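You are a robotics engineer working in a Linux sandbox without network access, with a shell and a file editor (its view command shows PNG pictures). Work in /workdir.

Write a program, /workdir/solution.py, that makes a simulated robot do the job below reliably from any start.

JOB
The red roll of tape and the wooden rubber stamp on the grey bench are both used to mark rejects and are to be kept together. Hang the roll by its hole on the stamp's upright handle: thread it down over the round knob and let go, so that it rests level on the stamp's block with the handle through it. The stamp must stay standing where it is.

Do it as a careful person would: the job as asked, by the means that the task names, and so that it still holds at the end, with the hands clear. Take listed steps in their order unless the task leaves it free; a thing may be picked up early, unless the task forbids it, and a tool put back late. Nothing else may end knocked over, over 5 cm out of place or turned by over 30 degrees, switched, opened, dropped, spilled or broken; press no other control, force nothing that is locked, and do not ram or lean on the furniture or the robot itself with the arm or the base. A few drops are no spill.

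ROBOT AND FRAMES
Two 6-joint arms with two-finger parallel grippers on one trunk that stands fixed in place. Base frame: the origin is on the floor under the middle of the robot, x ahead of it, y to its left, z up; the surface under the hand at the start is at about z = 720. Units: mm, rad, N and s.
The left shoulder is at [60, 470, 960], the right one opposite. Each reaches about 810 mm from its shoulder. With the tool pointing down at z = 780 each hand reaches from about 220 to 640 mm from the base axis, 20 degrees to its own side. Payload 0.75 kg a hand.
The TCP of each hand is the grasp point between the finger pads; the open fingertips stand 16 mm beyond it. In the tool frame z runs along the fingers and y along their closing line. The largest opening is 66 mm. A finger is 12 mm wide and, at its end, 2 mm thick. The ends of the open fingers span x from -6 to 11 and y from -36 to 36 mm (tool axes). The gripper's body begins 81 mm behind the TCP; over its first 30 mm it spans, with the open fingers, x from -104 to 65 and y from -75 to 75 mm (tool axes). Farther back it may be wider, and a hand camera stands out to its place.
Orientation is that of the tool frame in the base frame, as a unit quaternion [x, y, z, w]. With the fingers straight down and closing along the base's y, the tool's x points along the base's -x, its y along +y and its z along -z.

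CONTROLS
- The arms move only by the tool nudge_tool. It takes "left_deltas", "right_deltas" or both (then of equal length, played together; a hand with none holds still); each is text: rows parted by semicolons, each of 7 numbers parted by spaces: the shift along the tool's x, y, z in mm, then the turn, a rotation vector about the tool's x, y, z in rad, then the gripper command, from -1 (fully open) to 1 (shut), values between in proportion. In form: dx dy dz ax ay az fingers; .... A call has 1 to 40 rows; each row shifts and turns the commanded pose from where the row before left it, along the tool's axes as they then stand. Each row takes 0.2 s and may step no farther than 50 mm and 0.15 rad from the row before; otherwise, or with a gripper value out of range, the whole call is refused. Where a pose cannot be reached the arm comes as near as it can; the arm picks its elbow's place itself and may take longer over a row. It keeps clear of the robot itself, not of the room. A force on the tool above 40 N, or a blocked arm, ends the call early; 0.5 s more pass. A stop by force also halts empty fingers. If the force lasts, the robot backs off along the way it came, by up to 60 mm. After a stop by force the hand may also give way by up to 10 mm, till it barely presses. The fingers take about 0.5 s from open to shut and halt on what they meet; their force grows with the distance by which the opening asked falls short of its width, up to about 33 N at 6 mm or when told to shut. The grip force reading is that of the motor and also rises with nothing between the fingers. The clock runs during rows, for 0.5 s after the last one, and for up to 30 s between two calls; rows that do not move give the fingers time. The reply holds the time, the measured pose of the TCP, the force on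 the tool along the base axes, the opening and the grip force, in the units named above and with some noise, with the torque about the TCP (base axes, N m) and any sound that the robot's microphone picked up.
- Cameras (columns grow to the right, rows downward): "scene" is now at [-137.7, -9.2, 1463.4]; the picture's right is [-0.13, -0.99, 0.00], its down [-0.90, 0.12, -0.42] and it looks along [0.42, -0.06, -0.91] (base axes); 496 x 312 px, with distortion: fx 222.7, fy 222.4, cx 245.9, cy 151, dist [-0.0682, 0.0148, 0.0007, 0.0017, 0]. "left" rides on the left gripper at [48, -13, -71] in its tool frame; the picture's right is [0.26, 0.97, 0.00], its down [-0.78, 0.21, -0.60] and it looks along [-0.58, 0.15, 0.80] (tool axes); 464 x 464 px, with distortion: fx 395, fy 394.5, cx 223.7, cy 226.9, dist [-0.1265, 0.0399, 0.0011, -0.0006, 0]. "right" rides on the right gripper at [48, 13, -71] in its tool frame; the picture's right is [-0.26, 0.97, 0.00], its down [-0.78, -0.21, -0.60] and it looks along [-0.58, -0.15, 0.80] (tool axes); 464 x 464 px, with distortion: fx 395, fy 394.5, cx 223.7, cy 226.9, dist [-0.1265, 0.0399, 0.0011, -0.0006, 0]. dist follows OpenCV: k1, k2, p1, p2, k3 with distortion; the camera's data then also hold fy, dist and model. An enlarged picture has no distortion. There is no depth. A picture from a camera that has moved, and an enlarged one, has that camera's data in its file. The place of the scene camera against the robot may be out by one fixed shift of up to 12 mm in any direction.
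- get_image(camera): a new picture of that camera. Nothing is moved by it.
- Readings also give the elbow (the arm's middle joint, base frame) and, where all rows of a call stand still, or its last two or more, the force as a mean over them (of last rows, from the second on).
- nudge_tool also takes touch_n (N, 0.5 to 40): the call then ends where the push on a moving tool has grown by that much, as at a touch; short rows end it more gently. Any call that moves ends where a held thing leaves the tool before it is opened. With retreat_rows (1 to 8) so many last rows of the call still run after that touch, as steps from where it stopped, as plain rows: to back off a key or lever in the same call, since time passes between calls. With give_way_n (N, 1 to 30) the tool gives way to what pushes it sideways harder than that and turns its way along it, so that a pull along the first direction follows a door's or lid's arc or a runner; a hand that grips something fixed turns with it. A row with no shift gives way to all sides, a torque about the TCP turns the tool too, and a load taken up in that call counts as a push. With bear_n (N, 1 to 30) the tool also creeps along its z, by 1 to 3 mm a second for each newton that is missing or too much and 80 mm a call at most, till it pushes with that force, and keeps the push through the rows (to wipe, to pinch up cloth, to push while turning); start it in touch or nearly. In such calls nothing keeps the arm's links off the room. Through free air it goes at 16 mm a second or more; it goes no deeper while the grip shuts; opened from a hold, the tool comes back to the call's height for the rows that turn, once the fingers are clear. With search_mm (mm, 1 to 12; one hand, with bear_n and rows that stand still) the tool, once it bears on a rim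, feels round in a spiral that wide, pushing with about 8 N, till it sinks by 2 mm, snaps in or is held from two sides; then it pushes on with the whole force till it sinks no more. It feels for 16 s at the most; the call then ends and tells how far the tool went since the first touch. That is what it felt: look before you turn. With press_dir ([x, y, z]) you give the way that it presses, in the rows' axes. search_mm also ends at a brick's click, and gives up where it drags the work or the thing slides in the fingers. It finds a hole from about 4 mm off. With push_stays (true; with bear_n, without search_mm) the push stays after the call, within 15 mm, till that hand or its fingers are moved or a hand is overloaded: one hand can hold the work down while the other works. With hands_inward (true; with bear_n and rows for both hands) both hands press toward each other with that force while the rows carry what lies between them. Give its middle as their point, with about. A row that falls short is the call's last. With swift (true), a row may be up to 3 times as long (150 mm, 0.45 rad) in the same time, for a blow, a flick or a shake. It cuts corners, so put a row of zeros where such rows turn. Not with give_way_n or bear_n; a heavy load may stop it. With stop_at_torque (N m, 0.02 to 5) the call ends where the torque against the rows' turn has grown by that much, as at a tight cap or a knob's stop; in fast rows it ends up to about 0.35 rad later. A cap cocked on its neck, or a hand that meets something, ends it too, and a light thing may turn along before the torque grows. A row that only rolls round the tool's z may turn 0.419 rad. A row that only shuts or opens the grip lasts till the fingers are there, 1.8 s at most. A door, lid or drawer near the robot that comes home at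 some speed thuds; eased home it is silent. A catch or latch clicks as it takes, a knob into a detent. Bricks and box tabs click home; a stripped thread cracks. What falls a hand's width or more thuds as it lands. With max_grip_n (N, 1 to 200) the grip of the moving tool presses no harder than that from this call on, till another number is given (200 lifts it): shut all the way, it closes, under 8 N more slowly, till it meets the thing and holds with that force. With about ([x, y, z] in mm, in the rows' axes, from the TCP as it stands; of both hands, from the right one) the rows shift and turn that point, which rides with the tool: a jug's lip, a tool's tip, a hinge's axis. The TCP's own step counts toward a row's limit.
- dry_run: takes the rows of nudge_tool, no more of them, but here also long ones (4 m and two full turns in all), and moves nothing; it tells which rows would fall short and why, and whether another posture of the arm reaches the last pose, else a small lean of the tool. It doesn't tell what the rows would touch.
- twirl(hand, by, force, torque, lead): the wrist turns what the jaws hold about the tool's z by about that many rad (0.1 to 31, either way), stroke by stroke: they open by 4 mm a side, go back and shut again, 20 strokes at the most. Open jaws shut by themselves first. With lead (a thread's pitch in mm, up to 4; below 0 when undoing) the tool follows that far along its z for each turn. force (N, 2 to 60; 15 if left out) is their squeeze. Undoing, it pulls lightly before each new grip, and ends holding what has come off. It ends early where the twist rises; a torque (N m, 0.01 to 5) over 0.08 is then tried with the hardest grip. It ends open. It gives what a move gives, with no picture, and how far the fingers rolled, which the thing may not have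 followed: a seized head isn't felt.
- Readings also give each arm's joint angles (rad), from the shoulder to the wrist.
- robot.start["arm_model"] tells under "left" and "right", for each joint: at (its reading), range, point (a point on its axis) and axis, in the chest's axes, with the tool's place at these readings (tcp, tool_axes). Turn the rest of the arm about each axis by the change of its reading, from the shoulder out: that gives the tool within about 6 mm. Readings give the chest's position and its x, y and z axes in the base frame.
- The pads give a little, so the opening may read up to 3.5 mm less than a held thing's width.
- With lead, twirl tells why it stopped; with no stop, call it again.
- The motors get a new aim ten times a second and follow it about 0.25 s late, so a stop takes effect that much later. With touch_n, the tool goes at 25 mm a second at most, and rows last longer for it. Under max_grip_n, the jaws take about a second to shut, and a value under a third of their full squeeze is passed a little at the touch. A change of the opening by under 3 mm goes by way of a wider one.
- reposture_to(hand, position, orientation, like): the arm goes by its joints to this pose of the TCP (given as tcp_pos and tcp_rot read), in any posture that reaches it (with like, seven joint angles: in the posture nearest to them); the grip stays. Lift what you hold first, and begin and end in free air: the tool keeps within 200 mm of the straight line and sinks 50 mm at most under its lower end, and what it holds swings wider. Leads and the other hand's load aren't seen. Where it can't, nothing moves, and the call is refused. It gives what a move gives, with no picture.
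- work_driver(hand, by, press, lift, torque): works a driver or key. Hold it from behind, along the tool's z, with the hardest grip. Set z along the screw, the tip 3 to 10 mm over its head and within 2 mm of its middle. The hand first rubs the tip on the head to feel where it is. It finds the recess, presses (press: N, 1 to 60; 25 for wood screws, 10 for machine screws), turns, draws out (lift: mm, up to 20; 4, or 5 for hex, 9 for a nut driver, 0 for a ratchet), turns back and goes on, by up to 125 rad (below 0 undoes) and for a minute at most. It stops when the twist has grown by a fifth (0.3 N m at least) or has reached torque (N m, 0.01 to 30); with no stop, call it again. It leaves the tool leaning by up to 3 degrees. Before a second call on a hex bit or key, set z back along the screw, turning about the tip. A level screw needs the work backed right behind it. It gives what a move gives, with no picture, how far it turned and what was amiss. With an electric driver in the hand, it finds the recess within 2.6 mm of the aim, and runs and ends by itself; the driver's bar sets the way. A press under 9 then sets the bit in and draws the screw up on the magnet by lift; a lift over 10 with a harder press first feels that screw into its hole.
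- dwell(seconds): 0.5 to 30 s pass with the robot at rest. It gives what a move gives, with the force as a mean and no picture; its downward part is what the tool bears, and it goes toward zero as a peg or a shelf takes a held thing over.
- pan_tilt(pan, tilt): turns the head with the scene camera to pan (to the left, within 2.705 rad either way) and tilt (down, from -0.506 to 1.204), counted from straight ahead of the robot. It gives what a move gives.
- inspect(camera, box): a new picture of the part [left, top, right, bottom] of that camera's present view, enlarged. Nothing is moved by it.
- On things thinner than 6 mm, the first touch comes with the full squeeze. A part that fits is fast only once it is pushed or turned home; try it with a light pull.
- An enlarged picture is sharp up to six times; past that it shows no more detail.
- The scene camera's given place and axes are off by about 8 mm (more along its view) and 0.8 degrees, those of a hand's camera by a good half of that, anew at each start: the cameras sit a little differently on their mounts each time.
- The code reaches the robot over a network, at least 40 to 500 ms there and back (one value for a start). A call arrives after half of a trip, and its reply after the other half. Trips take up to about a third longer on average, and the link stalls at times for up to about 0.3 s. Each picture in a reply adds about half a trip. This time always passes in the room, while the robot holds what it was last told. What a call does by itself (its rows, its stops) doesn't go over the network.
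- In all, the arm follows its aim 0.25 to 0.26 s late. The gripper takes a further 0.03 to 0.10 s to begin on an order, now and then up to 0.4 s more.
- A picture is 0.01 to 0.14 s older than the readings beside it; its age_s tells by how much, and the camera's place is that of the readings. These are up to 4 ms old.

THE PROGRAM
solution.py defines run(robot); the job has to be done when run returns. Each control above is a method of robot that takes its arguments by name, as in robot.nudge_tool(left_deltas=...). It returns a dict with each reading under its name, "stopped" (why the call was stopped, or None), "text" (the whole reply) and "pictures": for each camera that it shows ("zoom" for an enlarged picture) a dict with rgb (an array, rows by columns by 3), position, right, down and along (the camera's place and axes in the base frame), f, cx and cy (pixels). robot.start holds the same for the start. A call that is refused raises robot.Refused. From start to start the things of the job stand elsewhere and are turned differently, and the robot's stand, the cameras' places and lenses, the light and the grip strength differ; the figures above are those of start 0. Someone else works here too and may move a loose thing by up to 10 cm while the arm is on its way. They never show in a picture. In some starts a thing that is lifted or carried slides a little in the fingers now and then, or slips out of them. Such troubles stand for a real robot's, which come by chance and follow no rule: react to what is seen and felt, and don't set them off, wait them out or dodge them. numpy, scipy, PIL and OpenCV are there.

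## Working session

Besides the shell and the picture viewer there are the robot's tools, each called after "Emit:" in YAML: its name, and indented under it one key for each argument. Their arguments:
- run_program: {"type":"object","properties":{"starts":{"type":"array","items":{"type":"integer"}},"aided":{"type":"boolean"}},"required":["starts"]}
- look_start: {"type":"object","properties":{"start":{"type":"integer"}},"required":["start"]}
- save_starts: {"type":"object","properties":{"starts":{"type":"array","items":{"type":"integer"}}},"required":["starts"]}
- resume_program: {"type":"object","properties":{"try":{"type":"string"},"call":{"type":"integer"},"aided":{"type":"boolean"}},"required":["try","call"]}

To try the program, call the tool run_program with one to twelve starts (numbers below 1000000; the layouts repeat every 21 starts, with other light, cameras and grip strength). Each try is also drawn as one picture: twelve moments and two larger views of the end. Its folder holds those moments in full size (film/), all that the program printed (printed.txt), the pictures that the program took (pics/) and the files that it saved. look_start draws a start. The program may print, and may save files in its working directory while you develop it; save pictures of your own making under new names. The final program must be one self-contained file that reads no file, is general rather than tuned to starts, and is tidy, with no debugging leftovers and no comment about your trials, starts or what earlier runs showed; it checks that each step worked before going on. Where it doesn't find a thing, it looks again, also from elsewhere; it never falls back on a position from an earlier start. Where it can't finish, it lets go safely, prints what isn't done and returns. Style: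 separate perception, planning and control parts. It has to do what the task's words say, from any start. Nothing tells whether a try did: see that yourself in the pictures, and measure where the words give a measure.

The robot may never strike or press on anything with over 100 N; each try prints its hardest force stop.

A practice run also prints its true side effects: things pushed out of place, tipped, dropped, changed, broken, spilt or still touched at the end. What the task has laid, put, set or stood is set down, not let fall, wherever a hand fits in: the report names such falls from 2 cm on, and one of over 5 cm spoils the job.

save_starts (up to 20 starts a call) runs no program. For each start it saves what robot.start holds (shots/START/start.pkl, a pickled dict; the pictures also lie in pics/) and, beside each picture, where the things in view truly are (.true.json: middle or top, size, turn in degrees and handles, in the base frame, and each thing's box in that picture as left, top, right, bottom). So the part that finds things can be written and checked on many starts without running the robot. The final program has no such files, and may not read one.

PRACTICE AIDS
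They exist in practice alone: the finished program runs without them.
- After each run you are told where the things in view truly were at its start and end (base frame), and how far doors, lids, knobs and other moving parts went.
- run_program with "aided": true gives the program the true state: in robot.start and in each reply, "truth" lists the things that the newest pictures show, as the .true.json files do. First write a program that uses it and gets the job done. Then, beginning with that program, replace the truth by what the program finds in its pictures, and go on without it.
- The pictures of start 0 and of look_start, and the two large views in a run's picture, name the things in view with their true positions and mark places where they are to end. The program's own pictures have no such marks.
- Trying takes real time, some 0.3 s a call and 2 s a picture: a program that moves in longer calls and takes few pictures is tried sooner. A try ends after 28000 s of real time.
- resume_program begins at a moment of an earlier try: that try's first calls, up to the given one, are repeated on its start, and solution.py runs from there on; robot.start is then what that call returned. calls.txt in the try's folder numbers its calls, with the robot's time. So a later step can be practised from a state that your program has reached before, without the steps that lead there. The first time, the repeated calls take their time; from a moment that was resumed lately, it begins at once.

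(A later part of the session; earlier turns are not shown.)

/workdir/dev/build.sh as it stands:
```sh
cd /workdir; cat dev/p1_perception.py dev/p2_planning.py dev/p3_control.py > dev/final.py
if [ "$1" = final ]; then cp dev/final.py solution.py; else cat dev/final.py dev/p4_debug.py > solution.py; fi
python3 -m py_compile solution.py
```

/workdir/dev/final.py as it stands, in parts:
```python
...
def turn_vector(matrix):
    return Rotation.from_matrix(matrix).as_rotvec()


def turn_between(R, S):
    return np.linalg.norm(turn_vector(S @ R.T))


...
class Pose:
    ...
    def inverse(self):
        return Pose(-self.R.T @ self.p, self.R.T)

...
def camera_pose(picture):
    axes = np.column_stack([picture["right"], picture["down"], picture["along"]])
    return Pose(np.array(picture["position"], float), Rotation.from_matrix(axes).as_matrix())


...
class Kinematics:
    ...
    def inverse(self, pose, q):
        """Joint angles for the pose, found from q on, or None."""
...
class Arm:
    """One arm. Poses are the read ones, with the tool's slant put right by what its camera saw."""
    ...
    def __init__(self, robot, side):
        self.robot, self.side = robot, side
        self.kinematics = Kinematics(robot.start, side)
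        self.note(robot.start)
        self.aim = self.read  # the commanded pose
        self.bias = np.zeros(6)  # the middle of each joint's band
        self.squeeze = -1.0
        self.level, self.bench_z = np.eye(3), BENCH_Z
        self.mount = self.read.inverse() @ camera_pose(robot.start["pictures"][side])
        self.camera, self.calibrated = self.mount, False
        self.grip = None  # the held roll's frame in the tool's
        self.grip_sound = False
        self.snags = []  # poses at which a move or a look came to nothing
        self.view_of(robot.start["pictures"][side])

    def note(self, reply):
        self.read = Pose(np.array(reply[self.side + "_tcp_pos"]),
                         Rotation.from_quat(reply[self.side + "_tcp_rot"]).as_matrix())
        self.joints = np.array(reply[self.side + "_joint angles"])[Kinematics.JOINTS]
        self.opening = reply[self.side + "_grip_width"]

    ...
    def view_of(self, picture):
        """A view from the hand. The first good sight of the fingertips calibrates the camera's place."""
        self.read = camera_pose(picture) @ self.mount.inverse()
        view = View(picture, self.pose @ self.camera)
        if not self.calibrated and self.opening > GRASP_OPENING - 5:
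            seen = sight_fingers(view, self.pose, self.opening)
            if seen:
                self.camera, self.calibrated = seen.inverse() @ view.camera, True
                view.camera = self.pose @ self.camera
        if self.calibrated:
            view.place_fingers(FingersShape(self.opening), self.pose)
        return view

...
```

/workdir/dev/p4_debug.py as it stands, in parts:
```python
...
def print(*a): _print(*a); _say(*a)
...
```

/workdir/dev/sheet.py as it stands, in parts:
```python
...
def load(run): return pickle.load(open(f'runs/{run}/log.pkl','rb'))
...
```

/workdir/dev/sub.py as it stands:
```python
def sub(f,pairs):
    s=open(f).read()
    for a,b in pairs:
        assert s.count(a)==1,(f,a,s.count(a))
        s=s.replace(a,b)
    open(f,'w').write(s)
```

```bash
cd /workdir; sed -n 38,84p runs/050_start15/dbg.txt | grep -v "track roll" | cut -c1-230; python3 - <<'E'
import sys,pickle; sys.path.insert(0,'dev')
from final import *
np.set_printoptions(precision=2,suppress=True,linewidth=200)
L=pickle.load(open('runs/050_start15/log.pkl','rb'))
class R: pass
r=R(); r.start=L[0][2]; a=Arm(r,'left')
for i in range(37,56):
    n,k,rep=L[i]
    if n=='nudge_tool': a.note(rep); p0=a.read
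    else:
        p=camera_pose(rep['pictures']['left'])@a.mount.inverse(); print(i,p0.p,p.p-p0.p,np.degrees(turn_vector(p.R@p0.R.T)), rep['pictures']['left'].get('age_s'), [x for x in rep if 'tcp' in x])
print({k:v for k,v in L[0][2]['pictures']['left'].items() if k!='rgb'})
E
```

```text
[31 48s] move left [425.2 166.1 810.8] err [-0.5  1.  -0.6] b [ -2 -11   2   3  -8  -1] T [([397.0, 189.0, 814.0], 21), ([397.0, 187.0, 759.0], 0)]
[32 48s]    grip [  3.1 -33.4   8.8] [-0.1  0. ] w 11.5 Troll [397.0, 189.0, 814.0] 21 REL [-2.6  0.8 79.5] err [-0.9  1.8  2.5] lean 20.1 st [397.0, 187.0, 759.0] 0
[32 48s] track stamp [394.9 187.2 734. ] ax[ 0.1 -0.4] m0.88 o0.96 s0.48 sd0.4/0.2 
[33 49s] move left [425.5 166.3 794.8] err [0.3 0.5 1.1] b [ 0 -8  1  1 -8  3] T [([398.0, 188.0, 800.0], 21), ([397.0, 187.0, 759.0], 0)]
[34 49s]    grip [  3.1 -33.4   8.8] [-0.1  0. ] w 11.5 Troll [398.0, 188.0, 800.0] 21 REL [-2.7  1.7 65. ] err [-1.3  1.4  2. ] lean 20.0 st [397.0, 187.0, 759.0] 0
[34 49s] track stamp [395.3 187.6 734.4] ax[-0.  -0.1] m0.81 o0.91 s0.47 sd0.4/0.2 
[35 51s] move left [425.8 166.7 783.4] err [ 1.2 -0.3  0.3] b [ 0 -6  0  1 -2  5] T [([399.0, 188.0, 788.0], 21), ([397.0, 187.0, 759.0], 0)]
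[36 51s]    grip [  3.1 -33.4   8.8] [-0.  0.] w 11.5 Troll [399.0, 188.0, 788.0] 21 REL [-2.6  3.3 52.7] err [-0.7  2.   1.7] lean 19.7 st [397.0, 187.0, 759.0] 0
[36 51s] track stamp None [396.2 187.3 735.2] ax[-0.4  0. ] m0.64 o0.91 s0.48 sd0.4/0.2
[36 51s] still True 0.94
[37 53s] move left [425.8 166.7 771.6] err [ 1.4 -0.9  0.4] b [ 1 -7  5  1 -1  0] T [([399.0, 187.0, 776.0], 21), ([397.0, 187.0, 759.0], 0)]
[38 53s]    grip [  3.1 -33.4   8.8] [-0.  0.] w 11.5 Troll [399.0, 187.0, 776.0] 21 REL [-2.   3.2 40.7] err [-1.   1.5  1.7] lean 19.8 st [397.0, 187.0, 759.0] 0
[38 53s] still True 0.94
[39 54s] move left [425.8 166.7 759.8] err [-0.2  0.2 -0.3] b [  0 -10   7   2  -5   0] T [([397.0, 188.0, 764.0], 21), ([397.0, 187.0, 759.0], 0)]
[40 54s]    grip [  3.1 -33.4   8.8] [-0.  0.] w 11.5 Troll [397.0, 188.0, 764.0] 21 REL [-2.   1.7 28.5] err [-1.1  2.2  1.5] lean 20.2 st [397.0, 187.0, 759.0] 0
[40 54s] still True 0.94
[41 56s] move left [425.8 166.7 748. ] err [ 1.2 -0.6  1.2] b [ 0 -7  9  2 -3 -1] T [([399.0, 187.0, 753.0], 21), ([397.0, 187.0, 759.0], 0)]
[42 56s]    grip [  3.1 -33.4   8.8] [-0.  0.] w 11.5 Troll [399.0, 187.0, 753.0] 21 REL [-2.1  3.2 18.1] err [-1.2  1.4  2.1] lean 19.7 st [397.0, 187.0, 759.0] 0
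[42 56s] still True 0.93
[43 58s] move left [425.8 166.7 771.6] err [ 0.2 -0.2 -3.2] b [  0 -14  11   0   3  -1] T [([398.0, 188.0, 773.0], 21), ([397.0, 187.0, 759.0], 0)]
[44 58s]    grip [  3.1 -33.4   8.8] [-0.  0.] w 11.5 Troll [398.0, 188.0, 773.0] 21 REL [-2.3  2.1 37.4] err [-1.   1.7  1.4] lean 20.0 st [397.0, 187.0, 759.0] 0
[44 58s] still True 0.95
[45 60s] move left [425.8 166.7 759.8] err [-0.1 -0.1  4.8] b [-1 -3  6  0 -1 -2] T [([398.0, 188.0, 768.0], 21), ([397.0, 187.0, 759.0], 0)]
[46 60s]    grip [  3.2 -33.4   8.8] [-0.  0.] w 11.5 Troll [398.0, 188.0, 768.0] 21 REL [-2.   2.  33.3] err [-0.7  1.6  2.3] lean 19.8 st [397.0, 187.0, 759.0] 0
[46 60s] still True 0.92
[47 62s] move left [425.7 166.7 748. ] err [-1.2  1.4  1.2] b [-1  2  0  0 -5 -4] T [([396.0, 189.0, 754.0], 21), ([397.0, 187.0, 759.0], 0)]
[48 62s]    grip [  3.2 -33.4   8.8] [0. 0.] w 11.5 Troll [396.0, 189.0, 754.0] 21 REL [-2.5 -0.  18.4] err [-1.3  1.8  1.4] lean 20.3 st [397.0, 187.0, 759.0] 0
[48 62s] still True 0.94
[49 63s] move left [425.7 166.7 771.6] err [ 0.1  0.7 -6.7] b [ -1 -10  -1   2   7   1] T [([398.0, 189.0, 769.0], 21), ([397.0, 187.0, 759.0], 0)]
38 [427.2 165.8 772. ] [0.28 2.37 0.14] [-0.08  0.12 -0.  ] 0.036 []
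40 [425.6 166.9 759.5] [0.51 2.08 0.15] [-0.13  0.13  0.09] 0.018 []
42 [427.  166.1 749.2] [0.41 2.09 0.36] [-0.19  0.14  0.1 ] 0.035 []
44 [426.  166.5 768.4] [0.5  2.41 0.3 ] [-0.11  0.07  0.01] 0.03 []
46 [425.7 166.6 764.6] [0.57 2.1  0.07] [-0.15  0.1   0.05] 0.024 []
48 [424.5 168.1 749.2] [0.27 2.04 0.24] [-0.12  0.1   0.05] 0.018 []
50 [425.8 167.4 764.9] [0.48 2.18 0.11] [-0.04  0.14  0.05] 0.019 []
52 [425.3 167.7 761.9] [0.25 2.14 0.6 ] [-0.1   0.1   0.13] 0.014 []
54 [425.5 167.2 749.2] [0.44 2.25 0.05] [-0.08  0.14  0.12] 0.018 []
{'position': array([ 316. ,  196.3, 1080.4]), 'right': array([-0.25,  0.97,  0.01]), 'down': array([0.78, 0.2 , 0.59]), 'along': array([ 0.57,  0.16, -0.81]), 'f': 395.0, 'cx': 223.7, 'cy': 226.9, 'fy': 394.5, 'dist': array([-0.13,  0.04,  0.  , -0.  ,  0.  ]), 'model': 'radial', 'age_s': 0.04}
```

```bash
cd /workdir; cat > dev/mount.py <<'E'
import sys,pickle,glob; sys.path.insert(0,'dev')
from final import *
np.set_printoptions(precision=1,suppress=True,linewidth=200)
def rd(rep,s): return Pose(np.array(rep[s+'_tcp_pos']),Rotation.from_quat(rep[s+'_tcp_rot']).as_matrix())
out=[]
for f in sorted(glob.glob('runs/0[2-5]*/log.pkl')):
    L=pickle.load(open(f,'rb'))
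    if len(L[0])!=3 or '047' in f: continue
    st=L[0][2]
    for s in ('left','right'):
        mount=rd(st,s).inverse()@camera_pose(st['pictures'][s]); D=[];W=[];last=None
        for n,k,rep in L[1:]:
            if s+'_tcp_pos' in rep: last=rd(rep,s)
            elif n=='get_image' and k['camera']==s and last is not None:
                p=camera_pose(rep['pictures'][s])@mount.inverse(); d=last.inverse()@p
                D.append(np.r_[d.p,np.degrees(turn_vector(d.R))]); W.append(p.p-last.p)
        if len(D)>5:
            D=np.array(D);W=np.array(W); out.append((f.split('/')[1],s,mount.p,np.median(D,0),D[:,:3].std(0),np.median(W,0),W.std(0)))
for o in out[-40:]: print(o[0],o[1][0],'mount',o[2],'tool',o[3],'sd',o[4],'world',o[5],'sd',o[6])
print(np.percentile([np.linalg.norm(o[3][:3]) for o in out],[50,75,90,100]),len(out))
E
python3 dev/mount.py
```

```text
021_start44 l mount [ 47.3 -14.  -70.8] tool [-0.   0.6 -0.   0.1  0.   0. ] sd [0.7 0.4 0.2] world [ 0.4  0.2 -0.1] sd [0.6 0.6 0.3]
021_start44 r mount [ 47.7  12.4 -70.8] tool [-0.2  0.5 -0.2  0.1 -0.  -0. ] sd [0.1 0.2 0.1] world [0.6 0.1 0.2] sd [0.2 0.1 0.1]
021_start45 l mount [ 49.  -13.4 -70.9] tool [-1.1 -0.3  0.3 -0.1  0.  -0. ] sd [0.8 0.6 0.2] world [ 0.2 -1.2 -0.2] sd [0.6 0.8 0.2]
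021_start45 r mount [ 48.5  12.7 -70.7] tool [-0.8 -0.2 -0.  -0.1 -0.  -0.1] sd [0.2 0.2 0.2] world [ 0.2 -0.8  0. ] sd [0.2 0.1 0.2]
021_start46 l mount [ 48.9 -13.  -70.8] tool [-0.2 -0.4 -0.1  0.  -0.1  0. ] sd [0.2 0.7 0.3] world [-0.2 -0.3  0.2] sd [0.3 0.6 0.3]
021_start46 r mount [ 48.4  12.6 -70.7] tool [-0.3 -0.3 -0.2 -0.   0.   0. ] sd [0.2 0.2 0.1] world [-0.1 -0.4  0.2] sd [0.1 0.2 0.1]
030_start110 r mount [ 47.2  12.5 -71.1] tool [ 0.5 -0.1  0.2  0.1 -0.  -0.1] sd [0.4 0.2 0.1] world [-0.3 -0.3 -0.2] sd [0.3 0.4 0.1]
030_start116 l mount [ 48.5 -14.  -71.1] tool [ 0.1  0.5  0.2  0.1 -0.1  0. ] sd [0.3 0.3 0.2] world [-0.2  0.3 -0.3] sd [0.5 0.2 0.2]
030_start116 r mount [ 48.1  12.2 -70.8] tool [ 0.1  0.4 -0.1  0.1 -0.  -0. ] sd [0.3 0.2 0.2] world [-0.4 -0.1  0.1] sd [0.4 0.2 0.2]
041_start125 r mount [ 47.7  13.  -70.8] tool [ 0.6  0.1 -0.1  0.1 -0.  -0.1] sd [0.5 0.2 0.1] world [-0.2  0.5  0.1] sd [0.2 0.2 0.1]
041_start134 l mount [ 48.7 -13.5 -71.2] tool [-1.2  0.6  0.4  0.   0.1 -0.1] sd [0.8 0.2 0.2] world [-0.5 -1.2 -0.5] sd [0.3 0.9 0.2]
041_start134 r mount [ 48.4  12.7 -71.1] tool [-0.   0.2  0.2  0.  -0.1 -0. ] sd [0.2 0.2 0.3] world [-0.2  0.  -0.2] sd [0.2 0.2 0.3]
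041_start138 r mount [ 48.1  12.4 -71. ] tool [ 0.   0.   0.   0.1 -0.  -0.1] sd [0.3 0.3 0.2] world [-0.1 -0.2 -0.1] sd [0.3 0.2 0.1]
042_start0 l mount [ 48.2 -11.6 -71. ] tool [ 0.1 -0.  -0.2 -0.   0.1  0. ] sd [0.6 0.3 0.3] world [-0.   0.3  0.2] sd [0.6 0.2 0.3]
042_start0 r mount [ 48.3  13.2 -70.4] tool [ 0.3 -0.  -0.1 -0.1  0.1 -0.1] sd [0.1 0.2 0.2] world [-0.3  0.2  0.2] sd [0.2 0.2 0.2]
042_start1 l mount [ 49.  -12.7 -71. ] tool [-0.6 -1.   0.4  0.1  0.1  0. ] sd [0.4 0.5 0.3] world [-1.  -0.6  0. ] sd [0.5 0.5 0.1]
042_start1 r mount [ 48.6  12.4 -70.7] tool [-0.3  0.4 -0.1  0.1 -0.  -0. ] sd [0.2 0.3 0.3] world [-0.1  0.3  0.2] sd [0.2 0.4 0.3]
042_start13 r mount [ 48.5  12.7 -70.6] tool [-0.1 -0.3 -0.3 -0.   0.   0. ] sd [0.3 0.2 0.2] world [-0.1 -0.4  0.2] sd [0.3 0.2 0.2]
042_start20 r mount [ 47.5  13.  -70.9] tool [ 0.5  0.3  0.3 -0.   0.2 -0. ] sd [0.2 0.2 0.2] world [ 0.1  0.7 -0.1] sd [0.2 0.2 0.2]
043_start0 l mount [ 48.2 -11.6 -71. ] tool [ 0.2 -0.  -0.2 -0.   0.1  0. ] sd [0.5 0.2 0.3] world [-0.1  0.3  0.2] sd [0.5 0.2 0.3]
043_start0 r mount [ 48.3  13.2 -70.4] tool [ 0.3 -0.  -0.2 -0.1  0.1 -0.1] sd [0.2 0.1 0.2] world [-0.2  0.1  0.2] sd [0.2 0.2 0.2]
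043_start1 l mount [ 49.  -12.7 -71. ] tool [-0.5 -1.   0.4  0.1  0.1  0. ] sd [0.3 0.7 0.3] world [-0.9 -0.7 -0. ] sd [0.3 0.7 0.2]
043_start1 r mount [ 48.6  12.4 -70.7] tool [-0.3  0.4 -0.1  0.1 -0.  -0. ] sd [0.2 0.4 0.1] world [-0.1  0.4  0.2] sd [0.2 0.4 0.2]
043_start134 r mount [ 48.4  12.7 -71.1] tool [-0.1 -0.1  0.2 -0.   0.   0. ] sd [0.3 0.3 0.2] world [-0.  -0.2 -0.3] sd [0.2 0.3 0.2]
043_start20 r mount [ 47.5  13.  -70.9] tool [ 0.6  0.3  0.3 -0.   0.2 -0. ] sd [0.2 0.1 0.2] world [ 0.1  0.6 -0.1] sd [0.1 0.2 0.2]
044_start0 l mount [ 48.2 -11.6 -71. ] tool [ 0.2 -0.  -0.1 -0.   0.1  0. ] sd [0.7 0.3 0.2] world [-0.1  0.4  0.1] sd [0.6 0.2 0.2]
044_start0 r mount [ 48.3  13.2 -70.4] tool [ 0.3 -0.  -0.2 -0.1  0.1 -0.1] sd [0.2 0.2 0.2] world [-0.3  0.2  0.2] sd [0.2 0.2 0.2]
044_start1 l mount [ 49.  -12.7 -71. ] tool [-1.  -1.2  0.3  0.1  0.2 -0. ] sd [0.5 0.6 0.2] world [-1.3 -0.8  0.2] sd [0.6 0.4 0.3]
044_start1 r mount [ 48.6  12.4 -70.7] tool [-0.3  0.3 -0.1  0.1 -0.  -0. ] sd [0.2 0.4 0.2] world [-0.1  0.4  0.2] sd [0.2 0.4 0.2]
044_start20 l mount [ 46.8 -12.9 -71. ] tool [ 0.4  0.5 -0.1 -0.  -0.   0. ] sd [0.3 1.1 0.2] world [ 0.7  0.4 -0. ] sd [0.2 0.9 0.2]
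044_start20 r mount [ 47.5  13.  -70.9] tool [ 0.6  0.4  0.3 -0.   0.1 -0. ] sd [0.2 0.2 0.2] world [ 0.1  0.7 -0.1] sd [0.2 0.2 0.2]
045_start134 l mount [ 48.7 -13.5 -71.2] tool [-1.1  0.6  0.4  0.   0.1 -0.1] sd [0.7 0.2 0.2] world [-0.5 -1.2 -0.5] sd [0.3 0.9 0.2]
045_start134 r mount [ 48.4  12.7 -71.1] tool [ 0.   0.1  0.3 -0.  -0.  -0. ] sd [0.2 0.2 0.2] world [-0.1 -0.  -0.3] sd [0.2 0.2 0.2]
050_start13 r mount [ 48.5  12.7 -70.6] tool [-0.1 -0.2 -0.3 -0.   0.  -0. ] sd [0.3 0.2 0.2] world [-0.  -0.5  0.2] sd [0.2 0.2 0.1]
050_start15 l mount [ 46.9 -11.6 -71.2] tool [ 2.  -1.   0.1  0.  -0.1  0. ] sd [0.8 0.3 0.2] world [0.6 2.1 0.2] sd [0.4 1.1 0.2]
050_start16 r mount [ 47.8  12.4 -70.9] tool [-0.3  0.3  0.2 -0.1 -0.   0. ] sd [0.2 0.3 0.2] world [ 0.4 -0.1 -0.2] sd [0.2 0.2 0.2]
050_start18 l mount [ 49.  -12.5 -71.1] tool [-0.7  0.7 -0.1 -0.  -0.   0. ] sd [0.4 0.1 0.2] world [-0.3  1.  -0.1] sd [0.3 0.3 0.1]
050_start209 r mount [ 48.5  12.8 -70.8] tool [-0.3 -0.4 -0.2  0.  -0.1  0. ] sd [0.2 0.1 0.2] world [-0.2 -0.6  0. ] sd [0.1 0.2 0.1]
050_start6 l mount [ 47.8 -13.6 -70.9] tool [ 0.   0.2 -0.   0.1 -0.  -0. ] sd [0.7 0.3 0.1] world [ 0.1 -0.5 -0. ] sd [0.6 0.2 0.2]
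050_start6 r mount [ 47.8  12.3 -70.9] tool [-0.2  0.5  0.   0.  -0.   0. ] sd [0.2 0.2 0.1] world [ 0.5 -0.  -0. ] sd [0.1 0.2 0.1]
[0.5 0.8 1.3 2.5] 56
```

```bash
cd /workdir; cat > dev/mount2.py <<'E'
import sys,pickle,glob; sys.path.insert(0,'dev')
from final import *
np.set_printoptions(precision=1,suppress=True,linewidth=200)
def rd(rep,s): return Pose(np.array(rep[s+'_tcp_pos']),Rotation.from_quat(rep[s+'_tcp_rot']).as_matrix())
res=[];rot=[]
for f in sorted(glob.glob('runs/0[2-5]*/log.pkl')):
    L=pickle.load(open(f,'rb'))
    if len(L[0])!=3 or '047' in f: continue
    st=L[0][2]
    for s in ('left','right'):
        A=[np.c_[rd(st,s).R,np.eye(3)]];b=[st['pictures'][s]['position']-rd(st,s).p];last=None;idx=[0]
        m=rd(st,s).inverse()@camera_pose(st['pictures'][s])
        for i,(n,k,rep) in enumerate(L[1:]):
            if s+'_tcp_pos' in rep: last=rd(rep,s)
            elif n=='get_image' and k['camera']==s and last is not None:
                A.append(np.c_[last.R,np.eye(3)]); b.append(rep['pictures'][s]['position']-last.p); idx.append(i+1)
                rot.append(np.degrees(turn_between((last@m).R,camera_pose(rep['pictures'][s]).R)))
        if len(b)>6:
            A=np.vstack(A);b=np.concatenate(b); nom=np.array([48,13 if s=='right' else -13,-71.])
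            x=np.linalg.lstsq(np.vstack([A,0.3*np.c_[np.eye(3),np.zeros((3,3))]]),np.r_[b,0.3*nom],rcond=None)[0]
            r=np.linalg.norm((A@x-b).reshape(-1,3),axis=1); res+=list(r)
            if '050' in f or r.max()>1: print(f.split('/')[1],s,x,'rms',np.sqrt((r**2).mean()).round(2),'max',r.max().round(1),idx[r.argmax()])
print(np.percentile(res,[50,90,99,100]).round(2).tolist(),np.percentile(rot,[50,90,99,100]).round(2).tolist(),len(res))
E
python3 dev/mount2.py
```

```text
021_start40 right [ 47.9  12.7 -70.9  -0.1  -0.5  -0.1] rms 0.39 max 1.0 54
021_start46 left [ 47.9 -12.9 -71.2  -1.2  -0.1  -0.1] rms 0.4 max 1.1 75
041_start134 right [ 48.1  12.9 -70.9  -0.1  -0.4  -0. ] rms 0.39 max 1.0 34
042_start1 right [ 48.   12.9 -71.4  -0.5  -0.2  -0.6] rms 0.35 max 1.1 138
050_start13 right [ 48.1  12.9 -71.4  -0.5  -0.2  -0.6] rms 0.27 max 0.5 27
050_start15 left [ 48.  -12.7 -70.9   0.9   0.8   0.1] rms 0.28 max 0.5 36
050_start16 right [ 48.   12.8 -71.1   0.3  -0.5  -0.3] rms 0.33 max 0.6 19
050_start18 left [ 48.  -12.7 -70.8  -1.    0.2   0.2] rms 0.25 max 0.5 38
050_start209 right [ 48.   12.9 -70.9  -0.6  -0.1  -0.1] rms 0.23 max 0.4 15
050_start6 left [ 48.1 -12.8 -70.9   0.3  -0.8   0. ] rms 0.27 max 0.4 105
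050_start6 right [ 48.1  12.7 -71.2   0.3  -0.4  -0.3] rms 0.26 max 0.5 45
[0.25, 0.41, 0.63, 1.12] [0.14, 0.22, 0.3, 0.39] 1192
```

```bash
cd /workdir; PYTHONPATH=dev python3 - <<'E'
from sub import sub
sub('dev/p3_control.py',[
("""        self.mount = self.read.inverse() @ camera_pose(robot.start["pictures"][side])
        self.camera, self.calibrated = self.mount, False
""","""        self.camera = self.read.inverse() @ camera_pose(robot.start["pictures"][side])  # in the tool's frame
        self.calibrated = False
"""),
("""        self.read = camera_pose(picture) @ self.mount.inverse()
""",""),
])
E
grep -n "mount" dev/p[1-4]_*.py; sh dev/build.sh; awk 'length>120' dev/final.py
```

```text
(no output)
```

Emit:
run_program:
  starts: [15,134,1,45]
  aided: true

```text
start 15: the program ran to its end; ended at 76 s after 53 calls; force stops 0; side effects: none; picture: runs/051_start15/film.png
truly, at the start (base frame, mm): roll of marking tape middle [287.0, -55.0, 729.0], turned -22.0 degrees; rubber stamp middle [397.0, 187.0, 759.0], turned 63.0 degrees; lid middle [603.0, 210.0, 930.0], turned -70.0 degrees; small white cup middle [503.0, 50.0, 759.0], turned -90.0 degrees; water bottle middle [603.0, 210.0, 826.0], turned -70.0 degrees; battery pack middle [543.0, -50.0, 731.0], turned -80.0 degrees; circuit board middle [503.0, -170.0, 729.0], turned -86.0 degrees; aluminium plate middle [493.0, 320.0, 721.0], turned -96.0 degrees; hex key middle [578.0, -210.0, 722.0], turned -85.0 degrees; aluminium plate middle [593.0, 340.0, 721.0], turned -82.0 degrees; test button middle [542.0, -340.0, 772.0], slid to -0.0 (shut 0.0, open 4.0); inspect button middle [600.0, 470.0, 787.0], slid to -0.0 (shut 0.0, open 4.0); battery pack middle [673.0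, 15.0, 731.0], turned -95.0 degrees; flash button middle [542.0, -390.0, 772.0], slid to -0.0 (shut 0.0, open 4.0)
truly, at the end (base frame, mm): roll of marking tape middle [399.0, 184.0, 746.0], turned 177.0 degrees; rubber stamp middle [397.0, 187.0, 759.0], turned 63.0 degrees; flash button middle [542.0, -390.0, 772.0], slid to -0.0 (shut 0.0, open 4.0); test button middle [542.0, -340.0, 772.0], slid to -0.0 (shut 0.0, open 4.0); aluminium plate middle [493.0, 320.0, 721.0], turned -96.0 degrees; lid middle [603.0, 210.0, 930.0], turned -70.0 degrees; inspect button middle [600.0, 470.0, 787.0], slid to -0.0 (shut 0.0, open 4.0); water bottle middle [603.0, 210.0, 826.0], turned -70.0 degrees; circuit board middle [503.0, -170.0, 729.0], turned -86.0 degrees; tester lid clamp middle [621.0, -518.0, 817.0], turned to 90.0 degrees (shut 0.0, open 90.0); aluminium plate middle [593.0, 340.0, 721.0], turned -82.0 degrees; hex key middle [578.0, -210.0, 722.0], turned -85.0 degrees; tester lid middle [678.0, -420.0, 800.0], turned to -0.0 degrees (shut 0.0, open 100.0); reset button middle [680.0, 445.0, 787.0], slid to -0.0 (shut 0.0, open 4.0); sprung pin bed middle [680.0, -420.0, 768.0], slid to -0.0 (shut 0.0, open 1.0); small white cup middle [503.0, 50.0, 759.0], turned -90.0 degrees
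truly, parts that move: test button slides from 0 (shut) to 4 (open) mm: -0 at the start, -0 to -0 on the way, -0 at the end; inspect button slides from 0 (shut) to 4 (open) mm: -0 at the start, -0 to -0 on the way, -0 at the end; flash button slides from 0 (shut) to 4 (open) mm: -0 at the start, -0 to -0 on the way, -0 at the end; engrave button slides from 0 (shut) to 4 (open) mm: -0 at the start, -0 to -0 on the way, -0 at the end; reset button slides from 0 (shut) to 4 (open) mm: -0 at the start, -0 to -0 on the way, -0 at the end; main switch turns from 0 (shut) to 90 (open) degrees: 0 at the start, 0 to 0 on the way, 0 at the end; tester lid turns from 0 (shut) to 100 (open) degrees: -0 at the start, -0 to -0 on the way, -0 at the end; sprung pin bed slides from 0 (shut) to 1 (open) mm: -0 at the start, -0 to -0 on the way, -0 at the end
Done: the roll rests level on the stamp's block, with the handle through it.

start 134: the program ran to its end; ended at 152 s after 91 calls; force stops 0; side effects: none; picture: runs/051_start134/film.png
truly, at the start (base frame, mm): roll of marking tape middle [248.0, -205.0, 729.0], turned -162.0 degrees; rubber stamp middle [333.0, 123.0, 759.0], turned 61.0 degrees; lid middle [543.0, 210.0, 930.0], turned -70.0 degrees; small white cup middle [443.0, 50.0, 759.0], turned -90.0 degrees; water bottle middle [543.0, 210.0, 826.0], turned -70.0 degrees; battery pack middle [483.0, -50.0, 731.0], turned -80.0 degrees; test button middle [492.0, -340.0, 772.0], slid to -0.0 (shut 0.0, open 4.0); circuit board middle [443.0, -170.0, 729.0], turned -86.0 degrees; flash button middle [492.0, -390.0, 772.0], slid to -0.0 (shut 0.0, open 4.0); battery pack middle [613.0, 15.0, 731.0], turned -95.0 degrees; hex key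 middle [518.0, -210.0, 722.0], turned -85.0 degrees; aluminium plate middle [433.0, 320.0, 721.0], turned -96.0 degrees; aluminium plate middle [533.0, 340.0, 721.0], turned -82.0 degrees; tester lid middle [628.0, -420.0, 800.0], turned to -0.0 degrees (shut 0.0, open 100.0); circuit board middle [683.0, 100.0, 729.0], turned 3.0 degrees; tester lid clamp middle [571.0, -518.0, 817.0], turned to 90.0 degrees (shut 0.0, open 90.0)
truly, at the end (base frame, mm): roll of marking tape middle [333.0, 120.0, 746.0], turned 61.0 degrees; rubber stamp middle [333.0, 123.0, 759.0], turned 61.0 degrees; lid middle [543.0, 210.0, 930.0], turned -70.0 degrees; flash button middle [492.0, -390.0, 772.0], slid to -0.0 (shut 0.0, open 4.0); test button middle [492.0, -340.0, 772.0], slid to -0.0 (shut 0.0, open 4.0); aluminium plate middle [433.0, 320.0, 721.0], turned -96.0 degrees; inspect button middle [550.0, 470.0, 787.0], slid to -0.0 (shut 0.0, open 4.0); water bottle middle [543.0, 210.0, 826.0], turned -70.0 degrees; tester lid clamp middle [571.0, -518.0, 817.0], turned to 90.0 degrees (shut 0.0, open 90.0); aluminium plate middle [533.0, 340.0, 721.0], turned -82.0 degrees; engrave button middle [550.0, 550.0, 787.0], slid to -0.0 (shut 0.0, open 4.0); circuit board middle [443.0, -170.0, 729.0], turned -86.0 degrees; tester lid middle [628.0, -420.0, 800.0], turned to -0.0 degrees (shut 0.0, open 100.0); hex key middle [518.0, -210.0, 722.0], turned -85.0 degrees; reset button middle [630.0, 445.0, 787.0], slid to -0.0 (shut 0.0, open 4.0); sprung pin bed middle [630.0, -420.0, 768.0], slid to -0.0 (shut 0.0, open 1.0)
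truly, parts that move: test button slides from 0 (shut) to 4 (open) mm: -0 at the start, -0 to -0 on the way, -0 at the end; flash button slides from 0 (shut) to 4 (open) mm: -0 at the start, -0 to -0 on the way, -0 at the end; tester lid turns from 0 (shut) to 100 (open) degrees: -0 at the start, -0 to -0 on the way, -0 at the end; tester lid clamp turns from 0 (shut) to 90 (open) degrees: 90 at the start, 90 to 90 on the way, 90 at the end; inspect button slides from 0 (shut) to 4 (open) mm: -0 at the start, -0 to -0 on the way, -0 at the end; kitchen scale tare button slides from 0 (shut) to 2 (open) mm: -0 at the start, -0 to -0 on the way, -0 at the end; sprung pin bed slides from 0 (shut) to 1 (open) mm: -0 at the start, -0 to -0 on the way, -0 at the end; engrave button slides from 0 (shut) to 4 (open) mm: -0 at the start, -0 to -0 on the way, -0 at the end
Done: the roll rests level on the stamp's block, with the handle through it.

start 1: the program ran to its end; ended at 106 s after 70 calls; force stops 0; side effects: none; picture: runs/051_start1/film.png
truly, at the start (base frame, mm): roll of marking tape middle [326.0, -140.0, 729.0], turned -144.0 degrees; rubber stamp middle [314.0, -1.0, 759.0], turned -106.0 degrees; test button middle [492.0, -340.0, 772.0], slid to -0.0 (shut 0.0, open 4.0); flash button middle [492.0, -390.0, 772.0], slid to -0.0 (shut 0.0, open 4.0); circuit board middle [514.0, -170.0, 729.0], turned -86.0 degrees; tester lid clamp middle [571.0, -518.0, 817.0], turned to 90.0 degrees (shut 0.0, open 90.0); tester lid middle [628.0, -420.0, 800.0], turned to -0.0 degrees (shut 0.0, open 100.0); small white cup middle [514.0, 50.0, 759.0], turned -90.0 degrees; lid middle [614.0, 210.0, 930.0], turned -70.0 degrees;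 hex key middle [589.0, -210.0, 722.0], turned -85.0 degrees; sprung pin bed middle [630.0, -420.0, 768.0], slid to -0.0 (shut 0.0, open 1.0); battery pack middle [554.0, -50.0, 731.0], turned -80.0 degrees; water bottle middle [614.0, 210.0, 826.0], turned -70.0 degrees
truly, at the end (base frame, mm): roll of marking tape middle [315.0, 2.0, 746.0], turned -53.0 degrees; rubber stamp middle [314.0, -1.0, 759.0], turned -106.0 degrees; flash button middle [492.0, -390.0, 772.0], slid to -0.0 (shut 0.0, open 4.0); test button middle [492.0, -340.0, 772.0], slid to -0.0 (shut 0.0, open 4.0); inspect button middle [550.0, 470.0, 787.0], slid to -0.0 (shut 0.0, open 4.0); aluminium plate middle [504.0, 320.0, 721.0], turned -96.0 degrees; tester lid clamp middle [571.0, -518.0, 817.0], turned to 90.0 degrees (shut 0.0, open 90.0); lid middle [614.0, 210.0, 930.0], turned -70.0 degrees; engrave button middle [550.0, 550.0, 787.0], slid to -0.0 (shut 0.0, open 4.0); tester lid middle [628.0, -420.0, 800.0], turned to -0.0 degrees (shut 0.0, open 100.0); reset button middle [630.0, 445.0, 787.0], slid to -0.0 (shut 0.0, open 4.0); circuit board middle [514.0, -170.0, 729.0], turned -86.0 degrees; sprung pin bed middle [630.0, -420.0, 768.0], slid to -0.0 (shut 0.0, open 1.0); water bottle middle [614.0, 210.0, 826.0], turned -70.0 degrees; aluminium plate middle [604.0, 340.0, 721.0], turned -82.0 degrees; hex key middle [589.0, -210.0, 722.0], turned -85.0 degrees
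truly, parts that move: test button slides from 0 (shut) to 4 (open) mm: -0 at the start, -0 to -0 on the way, -0 at the end; flash button slides from 0 (shut) to 4 (open) mm: -0 at the start, -0 to -0 on the way, -0 at the end; tester lid clamp turns from 0 (shut) to 90 (open) degrees: 90 at the start, 90 to 90 on the way, 90 at the end; tester lid turns from 0 (shut) to 100 (open) degrees: -0 at the start, -0 to -0 on the way, -0 at the end; sprung pin bed slides from 0 (shut) to 1 (open) mm: -0 at the start, -0 to -0 on the way, -0 at the end; inspect button slides from 0 (shut) to 4 (open) mm: -0 at the start, -0 to -0 on the way, -0 at the end; engrave button slides from 0 (shut) to 4 (open) mm: -0 at the start, -0 to -0 on the way, -0 at the end; reset button slides from 0 (shut) to 4 (open) mm: -0 at the start, -0 to -0 on the way, -0 at the end
Setback: the roll has moved.
Done: the roll rests level on the stamp's block, with the handle through it.

start 45: the program ran to its end; ended at 135 s after 89 calls; force stops 0; side effects: none; picture: runs/051_start45/film.png
truly, at the start (base frame, mm): roll of marking tape middle [343.0, -173.0, 729.0], turned -92.0 degrees; rubber stamp middle [357.0, 215.0, 759.0], turned -57.0 degrees; circuit board middle [521.0, -120.0, 729.0], turned -86.0 degrees; test button middle [492.0, -290.0, 772.0], slid to -0.0 (shut 0.0, open 4.0); battery pack middle [561.0, 0.0, 731.0], turned -80.0 degrees; small white cup middle [521.0, 100.0, 759.0], turned -90.0 degrees; flash button middle [492.0, -340.0, 772.0], slid to -0.0 (shut 0.0, open 4.0); hex key middle [596.0, -160.0, 722.0], turned -85.0 degrees; lid middle [621.0, 260.0, 930.0], turned -70.0 degrees; tester lid middle [628.0, -370.0, 800.0],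 turned to -0.0 degrees (shut 0.0, open 100.0)
truly, at the end (base frame, mm): roll of marking tape middle [358.0, 215.0, 746.0], turned -172.0 degrees; rubber stamp middle [357.0, 215.0, 759.0], turned -56.0 degrees; flash button middle [492.0, -340.0, 772.0], slid to -0.0 (shut 0.0, open 4.0); test button middle [492.0, -290.0, 772.0], slid to -0.0 (shut 0.0, open 4.0); tester lid clamp middle [571.0, -468.0, 817.0], turned to 90.0 degrees (shut 0.0, open 90.0); lid middle [621.0, 260.0, 930.0], turned -70.0 degrees; aluminium plate middle [511.0, 370.0, 721.0], turned -96.0 degrees; tester lid middle [628.0, -370.0, 800.0], turned to -0.0 degrees (shut 0.0, open 100.0); water bottle middle [621.0, 260.0, 826.0], turned -70.0 degrees; sprung pin bed middle [630.0, -370.0, 768.0], slid to -0.0 (shut 0.0, open 1.0); reset button middle [630.0, 495.0, 787.0], slid to -0.0 (shut 0.0, open 4.0); aluminium plate middle [611.0, 390.0, 721.0], turned -82.0 degrees; small white cup middle [521.0, 100.0, 759.0], turned -90.0 degrees; circuit board middle [521.0, -120.0, 729.0], turned -86.0 degrees; hex key middle [596.0, -160.0, 722.0], turned -85.0 degrees; main switch middle [550.0, 700.0, 791.0], turned to 0.0 degrees (shut 0.0, open 90.0)
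truly, parts that move: test button slides from 0 (shut) to 4 (open) mm: -0 at the start, -0 to -0 on the way, -0 at the end; flash button slides from 0 (shut) to 4 (open) mm: -0 at the start, -0 to -0 on the way, -0 at the end; tester lid turns from 0 (shut) to 100 (open) degrees: -0 at the start, -0 to -0 on the way, -0 at the end; inspect button slides from 0 (shut) to 4 (open) mm: -0 at the start, -0 to -0 on the way, -0 at the end; engrave button slides from 0 (shut) to 4 (open) mm: -0 at the start, -0 to -0 on the way, -0 at the end; main switch turns from 0 (shut) to 90 (open) degrees: 0 at the start, 0 to 0 on the way, 0 at the end; tester lid clamp turns from 0 (shut) to 90 (open) degrees: 90 at the start, 90 to 90 on the way, 90 at the end; sprung pin bed slides from 0 (shut) to 1 (open) mm: -0 at the start, -0 to -0 on the way, -0 at the end
Done: the roll rests level on the stamp's block, with the handle through it.
```

```bash
cd /workdir; sh dev/build.sh final; awk 'length>120' solution.py; grep -n "truth\|pickle\|open(\|dbg\|development" solution.py; cp solution.py dev/solution_run052.py; md5sum solution.py; wc -l solution.py
```

```text
e51b21ac342f05c353d0d038a05b289f  solution.py
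1207 solution.py
```

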